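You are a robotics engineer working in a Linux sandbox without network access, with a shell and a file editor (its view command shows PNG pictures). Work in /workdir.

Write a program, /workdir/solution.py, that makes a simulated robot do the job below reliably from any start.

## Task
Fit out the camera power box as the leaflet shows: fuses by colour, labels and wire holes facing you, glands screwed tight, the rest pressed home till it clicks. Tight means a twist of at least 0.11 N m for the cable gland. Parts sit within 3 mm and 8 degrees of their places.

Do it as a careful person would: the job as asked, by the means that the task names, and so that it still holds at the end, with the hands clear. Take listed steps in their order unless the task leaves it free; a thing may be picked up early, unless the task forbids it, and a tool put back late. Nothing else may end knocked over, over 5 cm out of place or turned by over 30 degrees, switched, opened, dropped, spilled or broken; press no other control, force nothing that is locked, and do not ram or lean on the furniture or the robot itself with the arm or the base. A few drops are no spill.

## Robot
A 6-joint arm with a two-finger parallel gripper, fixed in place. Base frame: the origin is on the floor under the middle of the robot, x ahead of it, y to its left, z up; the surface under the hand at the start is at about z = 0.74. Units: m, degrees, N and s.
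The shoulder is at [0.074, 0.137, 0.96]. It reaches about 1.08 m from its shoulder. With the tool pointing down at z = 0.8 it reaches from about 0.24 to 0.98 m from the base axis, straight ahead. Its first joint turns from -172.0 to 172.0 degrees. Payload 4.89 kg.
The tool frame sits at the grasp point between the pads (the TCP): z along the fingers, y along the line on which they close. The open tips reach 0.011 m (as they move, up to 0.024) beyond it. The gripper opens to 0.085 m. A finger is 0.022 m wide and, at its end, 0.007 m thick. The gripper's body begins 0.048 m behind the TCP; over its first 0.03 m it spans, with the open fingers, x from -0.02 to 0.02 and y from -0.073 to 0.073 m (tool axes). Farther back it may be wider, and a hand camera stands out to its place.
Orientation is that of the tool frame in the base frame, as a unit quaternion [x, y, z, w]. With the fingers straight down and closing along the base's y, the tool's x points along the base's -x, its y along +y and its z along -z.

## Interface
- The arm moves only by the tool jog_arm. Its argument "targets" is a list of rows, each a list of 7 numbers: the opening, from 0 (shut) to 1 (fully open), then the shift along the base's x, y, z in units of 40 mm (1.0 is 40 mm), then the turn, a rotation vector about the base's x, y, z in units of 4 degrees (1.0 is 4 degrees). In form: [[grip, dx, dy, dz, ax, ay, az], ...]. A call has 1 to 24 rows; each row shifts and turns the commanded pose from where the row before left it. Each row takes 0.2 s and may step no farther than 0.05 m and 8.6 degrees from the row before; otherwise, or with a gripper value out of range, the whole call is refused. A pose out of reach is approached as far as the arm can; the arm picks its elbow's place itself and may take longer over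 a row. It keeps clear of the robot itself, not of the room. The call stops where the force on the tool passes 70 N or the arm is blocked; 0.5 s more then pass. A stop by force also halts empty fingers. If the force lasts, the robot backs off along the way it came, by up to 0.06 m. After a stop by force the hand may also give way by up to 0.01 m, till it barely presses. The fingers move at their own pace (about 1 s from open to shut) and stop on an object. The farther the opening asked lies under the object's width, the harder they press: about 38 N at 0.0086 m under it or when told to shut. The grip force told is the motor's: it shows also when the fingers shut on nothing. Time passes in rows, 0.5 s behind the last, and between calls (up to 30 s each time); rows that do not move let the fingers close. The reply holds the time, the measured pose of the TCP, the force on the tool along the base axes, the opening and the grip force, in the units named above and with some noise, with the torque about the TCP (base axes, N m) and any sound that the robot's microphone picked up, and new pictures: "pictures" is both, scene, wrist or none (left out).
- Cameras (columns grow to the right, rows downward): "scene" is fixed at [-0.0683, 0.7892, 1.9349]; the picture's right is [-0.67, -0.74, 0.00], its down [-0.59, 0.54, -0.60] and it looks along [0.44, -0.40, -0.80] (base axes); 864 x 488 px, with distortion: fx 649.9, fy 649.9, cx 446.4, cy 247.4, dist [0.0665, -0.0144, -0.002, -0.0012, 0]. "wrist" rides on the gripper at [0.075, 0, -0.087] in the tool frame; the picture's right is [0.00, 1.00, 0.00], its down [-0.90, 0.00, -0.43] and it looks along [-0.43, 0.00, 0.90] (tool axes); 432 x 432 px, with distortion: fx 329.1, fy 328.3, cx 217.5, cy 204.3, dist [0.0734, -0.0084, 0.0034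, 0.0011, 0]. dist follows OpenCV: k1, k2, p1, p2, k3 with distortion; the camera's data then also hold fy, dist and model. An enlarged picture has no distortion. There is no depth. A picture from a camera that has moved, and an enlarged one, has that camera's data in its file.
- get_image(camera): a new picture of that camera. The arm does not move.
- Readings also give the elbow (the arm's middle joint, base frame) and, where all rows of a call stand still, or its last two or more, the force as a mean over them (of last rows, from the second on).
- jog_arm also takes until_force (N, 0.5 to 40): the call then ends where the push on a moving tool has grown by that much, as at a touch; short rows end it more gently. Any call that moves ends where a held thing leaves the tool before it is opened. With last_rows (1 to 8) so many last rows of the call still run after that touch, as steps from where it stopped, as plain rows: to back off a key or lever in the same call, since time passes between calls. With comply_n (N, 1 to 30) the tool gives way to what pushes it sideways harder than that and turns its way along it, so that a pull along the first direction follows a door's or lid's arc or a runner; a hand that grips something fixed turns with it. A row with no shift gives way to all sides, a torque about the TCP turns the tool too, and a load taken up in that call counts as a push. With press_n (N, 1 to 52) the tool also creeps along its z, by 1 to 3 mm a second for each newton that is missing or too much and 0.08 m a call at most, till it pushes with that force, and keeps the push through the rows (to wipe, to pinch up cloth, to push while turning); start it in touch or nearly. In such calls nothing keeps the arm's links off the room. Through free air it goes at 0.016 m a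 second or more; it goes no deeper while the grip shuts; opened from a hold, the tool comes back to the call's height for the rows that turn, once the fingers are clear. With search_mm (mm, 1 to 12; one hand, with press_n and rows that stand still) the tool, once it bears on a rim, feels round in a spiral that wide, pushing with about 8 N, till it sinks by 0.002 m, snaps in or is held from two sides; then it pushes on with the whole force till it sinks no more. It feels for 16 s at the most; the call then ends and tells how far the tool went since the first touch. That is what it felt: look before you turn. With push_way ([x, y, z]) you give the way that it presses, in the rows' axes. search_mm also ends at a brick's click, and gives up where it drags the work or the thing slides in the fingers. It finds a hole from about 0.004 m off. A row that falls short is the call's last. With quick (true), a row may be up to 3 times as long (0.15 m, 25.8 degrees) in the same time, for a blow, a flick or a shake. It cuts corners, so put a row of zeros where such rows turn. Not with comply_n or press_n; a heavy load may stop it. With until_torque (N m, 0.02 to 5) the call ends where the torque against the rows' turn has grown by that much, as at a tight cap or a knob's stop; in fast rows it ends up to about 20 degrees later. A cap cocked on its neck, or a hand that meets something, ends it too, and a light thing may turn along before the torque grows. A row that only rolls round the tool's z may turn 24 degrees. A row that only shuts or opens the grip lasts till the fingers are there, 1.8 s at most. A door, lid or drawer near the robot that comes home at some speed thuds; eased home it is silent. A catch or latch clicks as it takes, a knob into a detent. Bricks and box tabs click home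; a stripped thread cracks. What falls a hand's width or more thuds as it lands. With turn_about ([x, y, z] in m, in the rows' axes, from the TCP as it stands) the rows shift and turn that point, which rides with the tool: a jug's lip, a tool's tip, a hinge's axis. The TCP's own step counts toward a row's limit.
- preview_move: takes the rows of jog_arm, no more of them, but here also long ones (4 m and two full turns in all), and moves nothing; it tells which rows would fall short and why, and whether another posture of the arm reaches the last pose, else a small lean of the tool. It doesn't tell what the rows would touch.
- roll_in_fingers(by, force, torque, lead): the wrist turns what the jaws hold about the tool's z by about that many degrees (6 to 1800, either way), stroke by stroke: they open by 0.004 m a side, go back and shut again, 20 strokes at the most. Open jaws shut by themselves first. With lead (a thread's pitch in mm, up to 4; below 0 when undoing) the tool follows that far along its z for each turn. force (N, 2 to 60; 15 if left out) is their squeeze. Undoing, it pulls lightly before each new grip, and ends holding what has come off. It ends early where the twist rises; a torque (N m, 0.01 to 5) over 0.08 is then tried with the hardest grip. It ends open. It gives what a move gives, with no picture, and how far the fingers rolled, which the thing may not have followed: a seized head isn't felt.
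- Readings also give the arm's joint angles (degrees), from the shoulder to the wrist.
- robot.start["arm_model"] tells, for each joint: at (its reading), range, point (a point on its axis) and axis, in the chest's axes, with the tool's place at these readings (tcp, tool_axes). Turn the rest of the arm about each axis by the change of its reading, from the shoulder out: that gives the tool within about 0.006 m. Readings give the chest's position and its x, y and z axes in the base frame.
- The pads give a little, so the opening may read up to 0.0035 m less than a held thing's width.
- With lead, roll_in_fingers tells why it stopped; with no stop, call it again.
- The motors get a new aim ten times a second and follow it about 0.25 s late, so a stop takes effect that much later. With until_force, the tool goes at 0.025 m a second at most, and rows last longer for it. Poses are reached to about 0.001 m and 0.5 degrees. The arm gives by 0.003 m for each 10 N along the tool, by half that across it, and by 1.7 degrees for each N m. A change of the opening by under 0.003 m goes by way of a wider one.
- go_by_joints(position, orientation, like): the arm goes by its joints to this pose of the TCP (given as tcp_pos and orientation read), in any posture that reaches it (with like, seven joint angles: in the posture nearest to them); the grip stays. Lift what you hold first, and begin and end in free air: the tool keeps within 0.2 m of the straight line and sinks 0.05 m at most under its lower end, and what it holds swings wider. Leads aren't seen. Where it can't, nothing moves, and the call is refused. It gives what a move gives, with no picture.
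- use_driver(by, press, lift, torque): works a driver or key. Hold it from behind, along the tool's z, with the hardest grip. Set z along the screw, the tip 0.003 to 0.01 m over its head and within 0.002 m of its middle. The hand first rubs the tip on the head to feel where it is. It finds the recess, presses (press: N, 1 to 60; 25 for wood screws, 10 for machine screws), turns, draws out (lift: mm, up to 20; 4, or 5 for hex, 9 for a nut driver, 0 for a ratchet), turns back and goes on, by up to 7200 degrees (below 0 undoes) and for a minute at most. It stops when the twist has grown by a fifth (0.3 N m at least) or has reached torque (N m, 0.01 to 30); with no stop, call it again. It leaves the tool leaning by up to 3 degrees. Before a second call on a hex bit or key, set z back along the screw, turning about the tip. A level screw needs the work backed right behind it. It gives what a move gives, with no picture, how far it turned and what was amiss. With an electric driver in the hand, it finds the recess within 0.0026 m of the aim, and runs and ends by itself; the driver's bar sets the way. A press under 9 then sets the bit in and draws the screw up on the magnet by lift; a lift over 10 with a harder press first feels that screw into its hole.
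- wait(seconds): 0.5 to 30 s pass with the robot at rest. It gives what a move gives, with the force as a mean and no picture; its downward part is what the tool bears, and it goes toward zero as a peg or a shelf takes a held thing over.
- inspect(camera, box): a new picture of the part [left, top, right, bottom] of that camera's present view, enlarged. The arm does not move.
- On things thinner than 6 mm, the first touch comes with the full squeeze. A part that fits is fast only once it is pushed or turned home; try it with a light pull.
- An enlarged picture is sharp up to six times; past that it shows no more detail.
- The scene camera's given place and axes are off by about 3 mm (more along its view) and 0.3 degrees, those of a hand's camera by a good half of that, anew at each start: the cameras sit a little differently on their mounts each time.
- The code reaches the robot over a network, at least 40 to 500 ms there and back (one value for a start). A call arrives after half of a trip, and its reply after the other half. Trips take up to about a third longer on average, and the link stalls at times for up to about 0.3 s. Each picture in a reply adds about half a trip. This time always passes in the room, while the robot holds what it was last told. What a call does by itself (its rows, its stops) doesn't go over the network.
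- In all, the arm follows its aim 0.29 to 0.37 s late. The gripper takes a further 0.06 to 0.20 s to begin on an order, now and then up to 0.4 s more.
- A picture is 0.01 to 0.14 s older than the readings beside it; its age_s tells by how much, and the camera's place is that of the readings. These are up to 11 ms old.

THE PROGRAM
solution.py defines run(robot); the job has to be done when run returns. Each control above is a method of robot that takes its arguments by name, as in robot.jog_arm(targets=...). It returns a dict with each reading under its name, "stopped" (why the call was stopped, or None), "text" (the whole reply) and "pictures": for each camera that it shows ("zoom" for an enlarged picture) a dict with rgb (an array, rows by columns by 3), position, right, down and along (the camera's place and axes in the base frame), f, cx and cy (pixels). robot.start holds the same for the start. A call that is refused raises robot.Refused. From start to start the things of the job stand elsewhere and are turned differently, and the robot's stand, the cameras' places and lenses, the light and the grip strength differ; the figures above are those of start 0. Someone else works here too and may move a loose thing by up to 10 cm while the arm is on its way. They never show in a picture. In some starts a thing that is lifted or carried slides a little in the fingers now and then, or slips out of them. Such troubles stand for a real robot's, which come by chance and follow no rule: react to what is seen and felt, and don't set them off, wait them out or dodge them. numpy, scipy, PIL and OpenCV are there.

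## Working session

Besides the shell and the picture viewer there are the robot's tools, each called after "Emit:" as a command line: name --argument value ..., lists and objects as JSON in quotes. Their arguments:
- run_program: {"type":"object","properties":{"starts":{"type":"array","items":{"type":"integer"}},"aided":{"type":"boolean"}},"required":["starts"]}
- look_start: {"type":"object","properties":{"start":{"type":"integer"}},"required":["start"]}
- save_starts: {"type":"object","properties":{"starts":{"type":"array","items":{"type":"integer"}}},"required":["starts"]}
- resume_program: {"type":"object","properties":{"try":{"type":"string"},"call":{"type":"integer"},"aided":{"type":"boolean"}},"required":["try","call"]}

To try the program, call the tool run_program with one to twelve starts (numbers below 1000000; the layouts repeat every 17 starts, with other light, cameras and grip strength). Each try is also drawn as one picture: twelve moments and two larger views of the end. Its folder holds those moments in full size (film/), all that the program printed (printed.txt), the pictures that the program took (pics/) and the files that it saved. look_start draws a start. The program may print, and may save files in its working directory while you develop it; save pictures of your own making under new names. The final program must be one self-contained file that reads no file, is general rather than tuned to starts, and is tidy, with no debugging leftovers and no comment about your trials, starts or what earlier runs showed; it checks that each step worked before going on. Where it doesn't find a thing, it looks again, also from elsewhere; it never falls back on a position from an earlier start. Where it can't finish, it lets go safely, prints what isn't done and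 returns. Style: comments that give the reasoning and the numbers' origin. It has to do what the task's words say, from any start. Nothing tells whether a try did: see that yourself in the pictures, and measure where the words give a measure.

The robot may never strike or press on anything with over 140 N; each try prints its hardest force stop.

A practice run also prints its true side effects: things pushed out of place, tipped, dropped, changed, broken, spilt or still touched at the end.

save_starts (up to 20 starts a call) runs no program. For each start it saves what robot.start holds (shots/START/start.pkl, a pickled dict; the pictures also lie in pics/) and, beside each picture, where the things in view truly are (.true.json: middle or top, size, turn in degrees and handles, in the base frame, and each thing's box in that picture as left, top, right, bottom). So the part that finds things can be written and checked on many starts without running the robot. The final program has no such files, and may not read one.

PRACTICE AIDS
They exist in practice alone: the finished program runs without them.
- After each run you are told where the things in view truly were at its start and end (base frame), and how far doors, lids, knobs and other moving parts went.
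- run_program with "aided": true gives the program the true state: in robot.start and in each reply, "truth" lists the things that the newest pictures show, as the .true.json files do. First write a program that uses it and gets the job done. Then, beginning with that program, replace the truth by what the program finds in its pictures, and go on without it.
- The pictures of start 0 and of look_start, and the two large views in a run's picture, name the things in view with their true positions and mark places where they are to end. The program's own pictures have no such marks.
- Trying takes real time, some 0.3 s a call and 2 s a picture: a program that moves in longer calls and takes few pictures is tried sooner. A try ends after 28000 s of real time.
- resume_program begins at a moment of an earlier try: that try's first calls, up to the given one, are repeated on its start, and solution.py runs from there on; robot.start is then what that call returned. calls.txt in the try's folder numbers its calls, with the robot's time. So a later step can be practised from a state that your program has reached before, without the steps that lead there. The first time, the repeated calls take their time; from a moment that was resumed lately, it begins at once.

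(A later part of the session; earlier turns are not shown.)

Emit:
run_program --starts '[112,113,114,115,116,117,118,119,120,121,122,123]'

```text
start 112: the program ran to its end; ended at 1604 s after 895 calls; force stops 0; side effects: none; picture: runs/024_start112/film.png
truly, at the start (base frame, m): standby battery middle [0.511, -0.01, 0.778], turned 82.0 degrees; purple blade fuse middle [0.384, 0.488, 0.743], turned 23.0 degrees; green terminal block middle [0.366, 0.393, 0.751], turned -93.0 degrees; orange blade fuse middle [0.392, 0.595, 0.743], turned 98.0 degrees; green terminal block middle [0.401, 0.464, 0.759], turned -148.0 degrees; red blade fuse middle [0.486, 0.451, 0.751], turned -27.0 degrees; green terminal block middle [0.439, 0.615, 0.751], turned -33.0 degrees; purple blade fuse middle [0.442, 0.56, 0.751], turned -86.0 degrees; green terminal block middle [0.358, 0.441, 0.751], turned 167.0 degrees; pink blade fuse middle [0.363, 0.479, 0.743], turned 82.0 degrees; green terminal block middle [0.643, 0.621, 0.751], turned -111.0 degrees; plug-in relay middle [0.483, 0.602, 0.756], turned -55.0 degrees; plug-in relay middle [0.354, 0.231, 0.754], turned -20.0 degrees; surge guard middle [0.489, 0.405, 0.769], turned 102.0 degrees; fuse cover middle [0.65, 0.44, 0.762], turned -90.0 degrees; red terminal cap middle [0.405, 0.015, 0.755], turned -145.0 degrees
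truly, at the end (base frame, m): standby battery middle [0.585, 0.098, 0.784], turned -90.0 degrees; purple blade fuse middle [0.542, 0.205, 0.773], turned 90.0 degrees; green terminal block middle [0.496, 0.232, 0.77], turned -90.0 degrees; orange blade fuse middle [0.541, 0.259, 0.772], turned 90.0 degrees; green terminal block middle [0.496, 0.286, 0.77], turned -90.0 degrees; red blade fuse middle [0.542, 0.232, 0.772], turned 90.0 degrees; green terminal block middle [0.496, 0.178, 0.77], turned -90.0 degrees; purple blade fuse middle [0.541, 0.286, 0.772], turned 90.0 degrees; green terminal block middle [0.496, 0.205, 0.77], turned -89.0 degrees; pink blade fuse middle [0.543, 0.178, 0.773], turned 90.0 degrees; green terminal block middle [0.496, 0.259, 0.77], turned -90.0 degrees; plug-in relay middle [0.595, 0.283, 0.775], turned -89.0 degrees; plug-in relay middle [0.596, 0.237, 0.776], turned -90.0 degrees; surge guard middle [0.596, 0.185, 0.78], turned -90.0 degrees; fuse cover middle [0.542, 0.232, 0.771], turned -90.0 degrees; red terminal cap middle [0.618, 0.098, 0.814], turned -164.0 degrees
The box is fitted out.

start 113: the program ran to its end; ended at 1398 s after 820 calls; force stops 0; side effects: none; picture: runs/024_start113/film.png
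truly, at the start (base frame, m): standby battery middle [0.869, -0.158, 0.775], turned 22.0 degrees; purple blade fuse middle [0.547, 0.493, 0.751], turned -57.0 degrees; green terminal block middle [0.652, 0.42, 0.759], turned 136.0 degrees; orange blade fuse middle [0.621, 0.555, 0.751], turned -102.0 degrees; green terminal block middle [0.711, 0.531, 0.755], turned 29.0 degrees; red blade fuse middle [0.556, 0.437, 0.751], turned 164.0 degrees; green terminal block middle [0.617, 0.605, 0.759], turned 53.0 degrees; purple blade fuse middle [0.556, 0.557, 0.751], turned -87.0 degrees; green terminal block middle [0.556, 0.33, 0.759], turned -124.0 degrees; pink blade fuse middle [0.51, 0.461, 0.743], turned 32.0 degrees; green terminal block middle [0.65, 0.505, 0.759], turned 99.0 degrees; plug-in relay middle [0.526, 0.423, 0.756], turned 95.0 degrees; plug-in relay middle [0.707, 0.425, 0.764], turned 154.0 degrees; surge guard middle [0.651, 0.664, 0.761], turned -119.0 degrees; fuse cover middle [0.8, 0.49, 0.762], turned -90.0 degrees; red terminal cap middle [0.635, 0.072, 0.755], turned -11.0 degrees
truly, at the end (base frame, m): standby battery middle [0.734, 0.147, 0.784], turned -90.0 degrees; purple blade fuse middle [0.691, 0.255, 0.772], turned 90.0 degrees; green terminal block middle [0.645, 0.281, 0.77], turned -90.0 degrees; orange blade fuse middle [0.691, 0.309, 0.772], turned -90.0 degrees; green terminal block middle [0.646, 0.227, 0.77], turned -90.0 degrees; red blade fuse middle [0.692, 0.282, 0.773], turned 90.0 degrees; green terminal block middle [0.645, 0.308, 0.77], turned -90.0 degrees; purple blade fuse middle [0.691, 0.336, 0.772], turned 90.0 degrees; green terminal block middle [0.645, 0.335, 0.77], turned -89.0 degrees; pink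 blade fuse middle [0.692, 0.228, 0.772], turned 90.0 degrees; green terminal block middle [0.646, 0.254, 0.77], turned -91.0 degrees; plug-in relay middle [0.745, 0.287, 0.776], turned -89.0 degrees; plug-in relay middle [0.745, 0.333, 0.775], turned -90.0 degrees; surge guard middle [0.746, 0.235, 0.78], turned -90.0 degrees; fuse cover middle [0.691, 0.282, 0.771], turned -90.0 degrees; red terminal cap middle [0.767, 0.147, 0.814], turned 52.0 degrees
The box is fitted out.

start 114: the program ran to its end; ended at 1832 s after 898 calls; force stops 0; side effects: none; picture: runs/024_start114/film.png
truly, at the start (base frame, m): standby battery middle [0.501, 0.096, 0.778], turned 11.0 degrees; purple blade fuse middle [0.468, 0.439, 0.743], turned 176.0 degrees; green terminal block middle [0.509, 0.448, 0.759], turned 156.0 degrees; orange blade fuse middle [0.463, 0.635, 0.743], turned 138.0 degrees; green terminal block middle [0.47, 0.595, 0.751], turned -73.0 degrees; red blade fuse middle [0.572, 0.448, 0.751], turned -29.0 degrees; green terminal block middle [0.689, 0.681, 0.751], turned 115.0 degrees; purple blade fuse middle [0.54, 0.649, 0.751], turned 78.0 degrees; green terminal block middle [0.645, 0.63, 0.759], turned -17.0 degrees; pink blade fuse middle [0.51, 0.593, 0.751], turned -177.0 degrees; green terminal block middle [0.53, 0.337, 0.759], turned 176.0 degrees; plug-in relay middle [0.647, 0.558, 0.758], turned 96.0 degrees; plug-in relay middle [0.647, 0.481, 0.758], turned 108.0 degrees; surge guard middle [0.652, 0.746, 0.761], turned -12.0 degrees; fuse cover middle [0.764, 0.62, 0.762], turned -170.0 degrees; red terminal cap middle [0.618, 0.06, 0.755], turned -41.0 degrees
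truly, at the end (base frame, m): standby battery middle [0.684, 0.197, 0.784], turned -90.0 degrees; purple blade fuse middle [0.642, 0.386, 0.772], turned 90.0 degrees; green terminal block middle [0.596, 0.359, 0.77], turned -90.0 degrees; orange blade fuse middle [0.642, 0.359, 0.772], turned 90.0 degrees; green terminal block middle [0.596, 0.332, 0.77], turned -90.0 degrees; red blade fuse middle [0.643, 0.332, 0.772], turned 90.0 degrees; green terminal block middle [0.596, 0.278, 0.77], turned -91.0 degrees; purple blade fuse middle [0.642, 0.305, 0.772], turned 90.0 degrees; green terminal block middle [0.596, 0.305, 0.77], turned -90.0 degrees; pink blade fuse middle [0.642, 0.278, 0.772], turned 90.0 degrees; green terminal block middle [0.596, 0.386, 0.77], turned -90.0 degrees; plug-in relay middle [0.696, 0.383, 0.775], turned -90.0 degrees; plug-in relay middle [0.696, 0.336, 0.775], turned -90.0 degrees; surge guard middle [0.696, 0.285, 0.78], turned -90.0 degrees; fuse cover middle [0.642, 0.332, 0.771], turned -90.0 degrees; red terminal cap middle [0.717, 0.196, 0.814], turned -30.0 degrees
Looking again for the gland: the gland does not go into its place.
Looking again for the gland: the gland has slipped out of the fingers.
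Looking again for the pink fuse: the pink fuse is not where it was.
Looking again for the surge guard: the surge guard has slid and needs a new grip.
The box is fitted out.

start 115: the program ran to its end; ended at 1675 s after 828 calls; force stops 0; side effects: none; picture: runs/024_start115/film.png
truly, at the start (base frame, m): standby battery middle [0.631, -0.115, 0.778], turned -7.0 degrees; purple blade fuse middle [0.566, 0.39, 0.743], turned -104.0 degrees; green terminal block middle [0.611, 0.601, 0.751], turned 70.0 degrees; orange blade fuse middle [0.659, 0.546, 0.751], turned 100.0 degrees; green terminal block middle [0.618, 0.529, 0.759], turned 121.0 degrees; red blade fuse middle [0.685, 0.385, 0.751], turned 110.0 degrees; green terminal block middle [0.625, 0.241, 0.759], turned -149.0 degrees; purple blade fuse middle [0.566, 0.473, 0.743], turned -162.0 degrees; green terminal block middle [0.886, 0.548, 0.759], turned 87.0 degrees; pink blade fuse middle [0.623, 0.466, 0.751], turned 12.0 degrees; green terminal block middle [0.753, 0.349, 0.759], turned 88.0 degrees; plug-in relay middle [0.778, 0.621, 0.756], turned -171.0 degrees; plug-in relay middle [0.941, 0.151, 0.756], turned -155.0 degrees; surge guard middle [0.694, 0.651, 0.761], turned -70.0 degrees; fuse cover middle [0.85, 0.44, 0.762], turned -90.0 degrees; red terminal cap middle [0.612, 0.11, 0.755], turned -60.0 degrees
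truly, at the end (base frame, m): standby battery middle [0.784, 0.097, 0.784], turned -90.0 degrees; purple blade fuse middle [0.743, 0.286, 0.772], turned 90.0 degrees; green terminal block middle [0.696, 0.259, 0.77], turned -90.0 degrees; orange blade fuse middle [0.743, 0.259, 0.773], turned 90.0 degrees; green terminal block middle [0.696, 0.205, 0.77], turned -90.0 degrees; red blade fuse middle [0.742, 0.232, 0.773], turned 90.0 degrees; green terminal block middle [0.696, 0.286, 0.77], turned -90.0 degrees; purple blade fuse middle [0.742, 0.205, 0.773], turned 90.0 degrees; green terminal block middle [0.696, 0.178, 0.77], turned -90.0 degrees; pink blade fuse middle [0.742, 0.178, 0.773], turned 90.0 degrees; green terminal block middle [0.696, 0.232, 0.77], turned -90.0 degrees; plug-in relay middle [0.796, 0.237, 0.775], turned -90.0 degrees; plug-in relay middle [0.796, 0.283, 0.775], turned -90.0 degrees; surge guard middle [0.796, 0.185, 0.78], turned -90.0 degrees; fuse cover middle [0.742, 0.232, 0.771], turned -90.0 degrees; red terminal cap middle [0.817, 0.097, 0.814], turned -89.0 degrees
Looking again for the gland: the gland is not where it was.
Looking again for the orange fuse: the orange fuse is not where it was.
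The box is fitted out.

start 116: the program ran to its end; ended at 1327 s after 782 calls; force stops 0; side effects: none; picture: runs/024_start116/film.png
truly, at the start (base frame, m): standby battery middle [0.409, 0.201, 0.77], turned -4.0 degrees; purple blade fuse middle [0.51, 0.511, 0.759], turned -90.0 degrees; green terminal block middle [0.503, 0.693, 0.751], turned -110.0 degrees; orange blade fuse middle [0.409, 0.683, 0.743], turned -178.0 degrees; green terminal block middle [0.598, 0.652, 0.759], turned 172.0 degrees; red blade fuse middle [0.477, 0.411, 0.751], turned -100.0 degrees; green terminal block middle [0.588, 0.745, 0.751], turned 44.0 degrees; purple blade fuse middle [0.482, 0.623, 0.751], turned -127.0 degrees; green terminal block middle [0.573, 0.693, 0.751], turned -36.0 degrees; pink blade fuse middle [0.54, 0.555, 0.751], turned 45.0 degrees; green terminal block middle [0.483, 0.359, 0.759], turned -159.0 degrees; plug-in relay middle [0.693, 0.618, 0.764], turned -127.0 degrees; plug-in relay middle [0.415, 0.296, 0.756], turned -68.0 degrees; surge guard middle [0.552, 0.478, 0.763], turned -63.0 degrees; fuse cover middle [0.451, 0.518, 0.762], turned 100.0 degrees; red terminal cap middle [0.556, 0.022, 0.755], turned 92.0 degrees
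truly, at the end (base frame, m): standby battery middle [0.635, 0.197, 0.784], turned -90.0 degrees; purple blade fuse middle [0.592, 0.386, 0.772], turned -90.0 degrees; green terminal block middle [0.546, 0.386, 0.77], turned -89.0 degrees; orange blade fuse middle [0.592, 0.359, 0.772], turned 90.0 degrees; green terminal block middle [0.546, 0.359, 0.77], turned -90.0 degrees; red blade fuse middle [0.591, 0.332, 0.772], turned 90.0 degrees; green terminal block middle [0.546, 0.278, 0.77], turned -90.0 degrees; purple blade fuse middle [0.592, 0.305, 0.772], turned 90.0 degrees; green terminal block middle [0.546, 0.332, 0.77], turned -90.0 degrees; pink blade fuse middle [0.593, 0.278, 0.772], turned 90.0 degrees; green terminal block middle [0.546, 0.305, 0.77], turned -89.0 degrees; plug-in relay middle [0.646, 0.384, 0.776], turned -90.0 degrees; plug-in relay middle [0.646, 0.338, 0.775], turned -89.0 degrees; surge guard middle [0.646, 0.286, 0.78], turned -90.0 degrees; fuse cover middle [0.592, 0.332, 0.771], turned 90.0 degrees; red terminal cap middle [0.668, 0.197, 0.814], turned 99.0 degrees
The box is fitted out.

start 117: the program ran to its end; ended at 1764 s after 1057 calls; force stops 0; side effects: none; picture: runs/024_start117/film.png
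truly, at the start (base frame, m): standby battery middle [0.512, -0.08, 0.774], turned -67.0 degrees; purple blade fuse middle [0.643, 0.638, 0.751], turned -166.0 degrees; green terminal block middle [0.596, 0.581, 0.759], turned -106.0 degrees; orange blade fuse middle [0.689, 0.7, 0.751], turned -42.0 degrees; green terminal block middle [0.804, 0.375, 0.751], turned 178.0 degrees; red blade fuse middle [0.635, 0.496, 0.751], turned -98.0 degrees; green terminal block middle [0.526, 0.62, 0.759], turned -157.0 degrees; purple blade fuse middle [0.664, 0.77, 0.743], turned -37.0 degrees; green terminal block middle [0.708, 0.789, 0.751], turned 168.0 degrees; pink blade fuse middle [0.59, 0.622, 0.751], turned 146.0 degrees; green terminal block middle [0.563, 0.494, 0.759], turned -89.0 degrees; plug-in relay middle [0.516, 0.759, 0.756], turned -34.0 degrees; plug-in relay middle [0.469, 0.739, 0.756], turned 110.0 degrees; surge guard middle [0.476, 0.638, 0.762], turned -33.0 degrees; fuse cover middle [0.79, 0.67, 0.762], turned 176.0 degrees; red terminal cap middle [0.618, -0.024, 0.755], turned 18.0 degrees
truly, at the end (base frame, m): standby battery middle [0.685, 0.247, 0.784], turned -90.0 degrees; purple blade fuse middle [0.641, 0.436, 0.773], turned 90.0 degrees; green terminal block middle [0.596, 0.408, 0.77], turned -89.0 degrees; orange blade fuse middle [0.642, 0.409, 0.772], turned 90.0 degrees; green terminal block middle [0.596, 0.327, 0.77], turned -90.0 degrees; red blade fuse middle [0.642, 0.382, 0.772], turned 90.0 degrees; green terminal block middle [0.596, 0.435, 0.77], turned -90.0 degrees; purple blade fuse middle [0.642, 0.355, 0.773], turned 90.0 degrees; green terminal block middle [0.596, 0.354, 0.77], turned -90.0 degrees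; pink blade fuse middle [0.643, 0.328, 0.772], turned 90.0 degrees; green terminal block middle [0.596, 0.381, 0.77], turned -90.0 degrees; plug-in relay middle [0.696, 0.433, 0.776], turned -89.0 degrees; plug-in relay middle [0.696, 0.387, 0.775], turned -90.0 degrees; surge guard middle [0.696, 0.335, 0.78], turned -89.0 degrees; fuse cover middle [0.642, 0.382, 0.771], turned -90.0 degrees; red terminal cap middle [0.718, 0.247, 0.814], turned 22.0 degrees
Looking again for the orange fuse: the orange fuse has shifted too far in the fingers.
Looking again for the terminal block: the part slipped out on the way.
Looking again for the battery: the part slipped out on the way.
The box is fitted out.

start 118: the program ran to its end; ended at 1484 s after 851 calls; force stops 0; side effects: none; picture: runs/024_start118/film.png
truly, at the start (base frame, m): standby battery middle [0.614, -0.14, 0.778], turned 176.0 degrees; purple blade fuse middle [0.565, 0.484, 0.751], turned 39.0 degrees; green terminal block middle [0.647, 0.696, 0.751], turned 132.0 degrees; orange blade fuse middle [0.64, 0.601, 0.751], turned -13.0 degrees; green terminal block middle [0.564, 0.391, 0.759], turned -20.0 degrees; red blade fuse middle [0.57, 0.436, 0.751], turned -26.0 degrees; green terminal block middle [0.828, 0.256, 0.759], turned 49.0 degrees; purple blade fuse middle [0.561, 0.532, 0.751], turned -62.0 degrees; green terminal block middle [0.519, 0.425, 0.751], turned -78.0 degrees; pink blade fuse middle [0.625, 0.548, 0.751], turned 53.0 degrees; green terminal block middle [0.564, 0.683, 0.751], turned 140.0 degrees; plug-in relay middle [0.572, 0.607, 0.764], turned -38.0 degrees; plug-in relay middle [0.88, 0.22, 0.756], turned -61.0 degrees; surge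 guard middle [0.736, 0.631, 0.761], turned 169.0 degrees; fuse cover middle [0.8, 0.49, 0.762], turned -90.0 degrees; red terminal cap middle [0.763, -0.22, 0.747], turned 46.0 degrees
truly, at the end (base frame, m): standby battery middle [0.735, 0.148, 0.784], turned -90.0 degrees; purple blade fuse middle [0.693, 0.255, 0.773], turned 90.0 degrees; green terminal block middle [0.646, 0.228, 0.77], turned -90.0 degrees; orange blade fuse middle [0.692, 0.309, 0.773], turned 90.0 degrees; green terminal block middle [0.646, 0.309, 0.77], turned -90.0 degrees; red blade fuse middle [0.693, 0.282, 0.772], turned 90.0 degrees; green terminal block middle [0.646, 0.255, 0.77], turned -89.0 degrees; purple blade fuse middle [0.691, 0.336, 0.772], turned 90.0 degrees; green terminal block middle [0.646, 0.336, 0.77], turned -89.0 degrees; pink blade fuse middle [0.693, 0.228, 0.773], turned 90.0 degrees; green terminal block middle [0.646, 0.282, 0.77], turned -89.0 degrees; plug-in relay middle [0.746, 0.288, 0.774], turned -90.0 degrees; plug-in relay middle [0.746, 0.334, 0.774], turned -90.0 degrees; surge guard middle [0.746, 0.236, 0.78], turned -90.0 degrees; fuse cover middle [0.692, 0.282, 0.771], turned -90.0 degrees; red terminal cap middle [0.768, 0.148, 0.814], turned 48.0 degrees
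The box is fitted out.

start 119: the program ran to its end; ended at 1507 s after 878 calls; force stops 0; side effects: none; picture: runs/024_start119/film.png
truly, at the start (base frame, m): standby battery middle [0.463, -0.197, 0.778], turned 5.0 degrees; purple blade fuse middle [0.445, 0.32, 0.751], turned 6.0 degrees; green terminal block middle [0.776, 0.525, 0.748], turned -2.0 degrees; orange blade fuse middle [0.605, 0.478, 0.751], turned -126.0 degrees; green terminal block middle [0.414, 0.38, 0.751], turned 165.0 degrees; red blade fuse middle [0.459, 0.388, 0.751], turned -30.0 degrees; green terminal block middle [0.478, 0.499, 0.759], turned -100.0 degrees; purple blade fuse middle [0.588, 0.437, 0.751], turned -76.0 degrees; green terminal block middle [0.473, 0.348, 0.759], turned -12.0 degrees; pink blade fuse middle [0.475, 0.455, 0.751], turned -151.0 degrees; green terminal block middle [0.409, 0.503, 0.751], turned -86.0 degrees; plug-in relay middle [0.606, 0.385, 0.764], turned -6.0 degrees; plug-in relay middle [0.504, 0.643, 0.756], turned -31.0 degrees; surge guard middle [0.655, 0.619, 0.761], turned -74.0 degrees; fuse cover middle [0.7, 0.44, 0.762], turned -90.0 degrees; red terminal cap middle [0.584, -0.027, 0.755], turned 35.0 degrees
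truly, at the end (base frame, m): standby battery middle [0.635, 0.098, 0.784], turned -90.0 degrees; purple blade fuse middle [0.593, 0.287, 0.772], turned 90.0 degrees; green terminal block middle [0.546, 0.178, 0.77], turned -90.0 degrees; orange blade fuse middle [0.591, 0.26, 0.772], turned 90.0 degrees; green terminal block middle [0.546, 0.259, 0.77], turned -90.0 degrees; red blade fuse middle [0.592, 0.233, 0.772], turned 90.0 degrees; green terminal block middle [0.546, 0.286, 0.77], turned -90.0 degrees; purple blade fuse middle [0.592, 0.206, 0.772], turned -90.0 degrees; green terminal block middle [0.546, 0.205, 0.77], turned -91.0 degrees; pink blade fuse middle [0.593, 0.179, 0.772], turned 90.0 degrees; green terminal block middle [0.546, 0.232, 0.77], turned -90.0 degrees; plug-in relay middle [0.646, 0.284, 0.775], turned -90.0 degrees; plug-in relay middle [0.646, 0.238, 0.775], turned -91.0 degrees; surge guard middle [0.646, 0.186, 0.78], turned -91.0 degrees; fuse cover middle [0.592, 0.233, 0.771], turned -90.0 degrees; red terminal cap middle [0.668, 0.097, 0.814], turned 32.0 degrees
Looking again for the orange fuse: the part slipped out on the way.
The box is fitted out.

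start 120: the program ran to its end; ended at 1825 s after 954 calls; force stops 0; side effects: none; picture: runs/024_start120/film.png
truly, at the start (base frame, m): standby battery middle [0.501, -0.058, 0.778], turned -108.0 degrees; purple blade fuse middle [0.502, 0.472, 0.751], turned -32.0 degrees; green terminal block middle [0.602, 0.405, 0.759], turned -30.0 degrees; orange blade fuse middle [0.58, 0.497, 0.751], turned -47.0 degrees; green terminal block middle [0.592, 0.436, 0.759], turned 95.0 degrees; red blade fuse middle [0.532, 0.372, 0.751], turned -127.0 degrees; green terminal block middle [0.51, 0.199, 0.759], turned 79.0 degrees; purple blade fuse middle [0.47, 0.55, 0.743], turned -86.0 degrees; green terminal block middle [0.461, 0.228, 0.751], turned 145.0 degrees; pink blade fuse middle [0.553, 0.424, 0.758], turned 21.0 degrees; green terminal block middle [0.864, 0.173, 0.751], turned -113.0 degrees; plug-in relay middle [0.454, 0.391, 0.754], turned 55.0 degrees; plug-in relay middle [0.657, 0.389, 0.764], turned -172.0 degrees; surge guard middle [0.598, 0.592, 0.761], turned 21.0 degrees; fuse cover middle [0.75, 0.44, 0.762], turned -90.0 degrees; red terminal cap middle [0.717, -0.167, 0.755], turned 179.0 degrees
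truly, at the end (base frame, m): standby battery middle [0.683, 0.098, 0.784], turned -90.0 degrees; purple blade fuse middle [0.643, 0.287, 0.772], turned 90.0 degrees; green terminal block middle [0.596, 0.233, 0.77], turned -91.0 degrees; orange blade fuse middle [0.642, 0.26, 0.772], turned 90.0 degrees; green terminal block middle [0.596, 0.287, 0.77], turned -91.0 degrees; red blade fuse middle [0.643, 0.233, 0.773], turned 90.0 degrees; green terminal block middle [0.596, 0.206, 0.77], turned -90.0 degrees; purple blade fuse middle [0.642, 0.206, 0.772], turned 90.0 degrees; green terminal block middle [0.596, 0.26, 0.77], turned -90.0 degrees; pink blade fuse middle [0.642, 0.179, 0.773], turned 90.0 degrees; green terminal block middle [0.596, 0.179, 0.77], turned -90.0 degrees; plug-in relay middle [0.696, 0.238, 0.775], turned -90.0 degrees; plug-in relay middle [0.696, 0.284, 0.775], turned -91.0 degrees; surge guard middle [0.696, 0.186, 0.78], turned -91.0 degrees; fuse cover middle [0.642, 0.233, 0.771], turned -90.0 degrees; red terminal cap middle [0.716, 0.098, 0.814], turned -170.0 degrees
Looking again for the purple fuse: the purple fuse has slipped out of the fingers.
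Looking again for the purple fuse: the purple fuse is not where it was.
Looking again for the fuse cover: the part slipped out on the way.
Looking again for the surge guard: the surge guard has slid and needs a new grip.
The box is fitted out.

start 121: the program ran to its end; ended at 1652 s after 927 calls; force stops 0; side effects: none; picture: runs/024_start121/film.png
truly, at the start (base frame, m): standby battery middle [0.562, -0.18, 0.778], turned 63.0 degrees; purple blade fuse middle [0.601, 0.37, 0.751], turned -165.0 degrees; green terminal block middle [0.644, 0.539, 0.747], turned 12.0 degrees; orange blade fuse middle [0.539, 0.495, 0.751], turned 58.0 degrees; green terminal block middle [0.508, 0.299, 0.759], turned 172.0 degrees; red blade fuse middle [0.577, 0.288, 0.751], turned 31.0 degrees; green terminal block middle [0.564, 0.544, 0.751], turned 120.0 degrees; purple blade fuse middle [0.526, 0.437, 0.751], turned 112.0 degrees; green terminal block middle [0.462, 0.37, 0.751], turned -143.0 degrees; pink blade fuse middle [0.515, 0.466, 0.751], turned -66.0 degrees; green terminal block middle [0.615, 0.416, 0.759], turned 2.0 degrees; plug-in relay middle [0.512, 0.362, 0.764], turned -128.0 degrees; plug-in relay middle [0.519, 0.116, 0.764], turned -93.0 degrees; surge guard middle [0.639, 0.574, 0.761], turned -81.0 degrees; fuse cover middle [0.774, 0.474, 0.762], turned -168.0 degrees; red terminal cap middle [0.609, -0.278, 0.747], turned 17.0 degrees
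truly, at the end (base frame, m): standby battery middle [0.682, 0.048, 0.784], turned -90.0 degrees; purple blade fuse middle [0.642, 0.156, 0.772], turned 90.0 degrees; green terminal block middle [0.595, 0.129, 0.77], turned -90.0 degrees; orange blade fuse middle [0.642, 0.21, 0.773], turned 90.0 degrees; green terminal block middle [0.596, 0.21, 0.77], turned -90.0 degrees; red blade fuse middle [0.642, 0.183, 0.773], turned 90.0 degrees; green terminal block middle [0.596, 0.183, 0.77], turned -90.0 degrees; purple blade fuse middle [0.641, 0.237, 0.772], turned 90.0 degrees; green terminal block middle [0.596, 0.237, 0.77], turned -90.0 degrees; pink blade fuse middle [0.642, 0.129, 0.773], turned 90.0 degrees; green terminal block middle [0.595, 0.156, 0.77], turned -90.0 degrees; plug-in relay middle [0.696, 0.234, 0.775], turned -90.0 degrees; plug-in relay middle [0.695, 0.188, 0.775], turned -90.0 degrees; surge guard middle [0.695, 0.136, 0.78], turned -90.0 degrees; fuse cover middle [0.642, 0.183, 0.771], turned -90.0 degrees; red terminal cap middle [0.715, 0.047, 0.814], turned 99.0 degrees
Looking again for the battery: the part slipped out on the way.
The box is fitted out.

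start 122: the program ran to its end; ended at 1714 s after 885 calls; force stops 0; side effects: none; picture: runs/024_start122/film.png
truly, at the start (base frame, m): standby battery middle [0.591, -0.02, 0.778], turned -156.0 degrees; purple blade fuse middle [0.569, 0.442, 0.759], turned 134.0 degrees; green terminal block middle [0.625, 0.347, 0.759], turned -90.0 degrees; orange blade fuse middle [0.582, 0.555, 0.751], turned -99.0 degrees; green terminal block middle [0.458, 0.303, 0.751], turned -168.0 degrees; red blade fuse middle [0.469, 0.426, 0.743], turned 105.0 degrees; green terminal block middle [0.584, 0.367, 0.759], turned -54.0 degrees; purple blade fuse middle [0.468, 0.597, 0.743], turned 14.0 degrees; green terminal block middle [0.594, 0.508, 0.759], turned -128.0 degrees; pink blade fuse middle [0.52, 0.448, 0.751], turned -121.0 degrees; green terminal block middle [0.526, 0.351, 0.759], turned -1.0 degrees; plug-in relay middle [0.464, 0.507, 0.756], turned 159.0 degrees; plug-in relay middle [0.647, 0.644, 0.75], turned -106.0 degrees; surge guard middle [0.626, 0.591, 0.75], turned -161.0 degrees; fuse cover middle [0.75, 0.44, 0.762], turned -90.0 degrees; red terminal cap middle [0.543, -0.118, 0.755], turned -15.0 degrees
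truly, at the end (base frame, m): standby battery middle [0.684, 0.098, 0.784], turned -90.0 degrees; purple blade fuse middle [0.642, 0.206, 0.773], turned -90.0 degrees; green terminal block middle [0.596, 0.206, 0.77], turned -90.0 degrees; orange blade fuse middle [0.643, 0.26, 0.773], turned 90.0 degrees; green terminal block middle [0.596, 0.287, 0.77], turned -90.0 degrees; red blade fuse middle [0.643, 0.233, 0.772], turned 90.0 degrees; green terminal block middle [0.596, 0.179, 0.77], turned -90.0 degrees; purple blade fuse middle [0.642, 0.287, 0.772], turned 90.0 degrees; green terminal block middle [0.596, 0.26, 0.77], turned -90.0 degrees; pink blade fuse middle [0.642, 0.179, 0.773], turned 90.0 degrees; green terminal block middle [0.596, 0.233, 0.77], turned -90.0 degrees; plug-in relay middle [0.696, 0.284, 0.775], turned -90.0 degrees; plug-in relay middle [0.696, 0.238, 0.775], turned -90.0 degrees; surge guard middle [0.696, 0.186, 0.78], turned -90.0 degrees; fuse cover middle [0.642, 0.233, 0.771], turned -90.0 degrees; red terminal cap middle [0.717, 0.098, 0.814], turned -27.0 degrees
Looking again for the purple fuse: the purple fuse is not where it was.
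Looking again for the terminal block: the part slipped out on the way.
The box is fitted out.

start 123: the program ran to its end; ended at 1352 s after 772 calls; force stops 0; side effects: none; picture: runs/024_start123/film.png
truly, at the start (base frame, m): standby battery middle [0.621, -0.193, 0.774], turned 121.0 degrees; purple blade fuse middle [0.596, 0.483, 0.751], turned -71.0 degrees; green terminal block middle [0.505, 0.583, 0.759], turned -93.0 degrees; orange blade fuse middle [0.55, 0.679, 0.743], turned -46.0 degrees; green terminal block middle [0.462, 0.539, 0.751], turned -65.0 degrees; red blade fuse middle [0.521, 0.453, 0.751], turned -47.0 degrees; green terminal block middle [0.465, 0.174, 0.751], turned 71.0 degrees; purple blade fuse middle [0.46, 0.597, 0.743], turned -28.0 degrees; green terminal block middle [0.498, 0.666, 0.751], turned 123.0 degrees; pink blade fuse middle [0.513, 0.512, 0.751], turned 141.0 degrees; green terminal block middle [0.638, 0.518, 0.759], turned -73.0 degrees; plug-in relay middle [0.471, 0.4, 0.756], turned -69.0 degrees; plug-in relay middle [0.791, 0.277, 0.764], turned -91.0 degrees; surge guard middle [0.521, 0.395, 0.769], turned 147.0 degrees; fuse cover middle [0.682, 0.701, 0.754], turned 108.0 degrees; red terminal cap middle [0.561, -0.027, 0.755], turned 31.0 degrees
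truly, at the end (base frame, m): standby battery middle [0.684, 0.148, 0.784], turned -90.0 degrees; purple blade fuse middle [0.642, 0.337, 0.772], turned 90.0 degrees; green terminal block middle [0.596, 0.336, 0.77], turned -90.0 degrees; orange blade fuse middle [0.642, 0.31, 0.772], turned 90.0 degrees; green terminal block middle [0.596, 0.309, 0.77], turned -89.0 degrees; red blade fuse middle [0.643, 0.283, 0.772], turned 90.0 degrees; green terminal block middle [0.596, 0.255, 0.77], turned -90.0 degrees; purple blade fuse middle [0.643, 0.256, 0.772], turned 90.0 degrees; green terminal block middle [0.596, 0.228, 0.77], turned -90.0 degrees; pink blade fuse middle [0.643, 0.229, 0.772], turned 90.0 degrees; green terminal block middle [0.596, 0.282, 0.77], turned -89.0 degrees; plug-in relay middle [0.696, 0.288, 0.775], turned -89.0 degrees; plug-in relay middle [0.696, 0.334, 0.776], turned -90.0 degrees; surge guard middle [0.696, 0.236, 0.78], turned -90.0 degrees; fuse cover middle [0.642, 0.283, 0.771], turned 90.0 degrees; red terminal cap middle [0.717, 0.148, 0.814], turned 44.0 degrees
The box is fitted out.
```

```bash
cd /workdir/dev; cat endpics.py; export OMP_NUM_THREADS=1; python3 endpics.py 024; ls ../runs/024_start112 ../runs/024_start112/film
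```

```text
# endpics.py RUN : per try, the picture after each gland's screwing, and the last two pictures
import sys,glob,re,cv2,numpy as np,os
rows=[]
for d in sorted(glob.glob(f'/workdir/runs/{sys.argv[1]}_start*')):
    calls=[l.split() for l in open(d+'/calls.txt') if l[0].isdigit()]
    pics=sorted([f for f in glob.glob(d+'/pics/*_zoom.png')],key=lambda f:int(os.path.basename(f).split('_')[0]))
    ins=[i for i,c in enumerate(calls) if c[-1]=='inspect']
    off=len(ins)-len(pics)
    sel=[]
    for i,c in enumerate(calls):
        if c[-1]=='roll_in_fingers' and calls[i+1][-1]!='roll_in_fingers':
            k=next(k for k,j in enumerate(ins) if j>i)+2-off
            sel.append(pics[k] if k>=0 else None)
    print(d[-7:],len(ins),len(pics),len(sel))
    ims=[cv2.resize(cv2.imread(f),(200,200),interpolation=cv2.INTER_AREA) if f else np.zeros((200,200,3),np.uint8) for f in sel[-2:]+pics[-2:]]
    im=np.hstack(ims); im=np.uint8(255*(im/255)**0.7); cv2.putText(im,d.split('start')[1],(3,16),0,0.6,(255,0,255),2); rows.append(im)
rows+=[0*rows[0]]*(len(rows)%2)
cv2.imwrite('/workdir/v/a.png',np.vstack([np.hstack(rows[i:i+2]) for i in range(0,len(rows),2)]))
tart112 302 302 2
tart113 290 290 2
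tart114 327 327 2
tart115 299 299 2
tart116 290 290 2
tart117 370 370 2
tart118 300 300 2
tart119 323 323 2
tart120 341 341 2
tart121 317 317 2
tart122 321 321 2
tart123 290 290 2
../runs/024_start112:
calls.txt
film
film.png
pics
printed.txt
solution.py

../runs/024_start112/film:
00_0s.png
01_40s.png
02_88s.png
03_126s.png
04_181s.png
05_318s.png
06_567s.png
07_784s.png
08_968s.png
09_1131s.png
10_1399s.png
11_1604s.png
```

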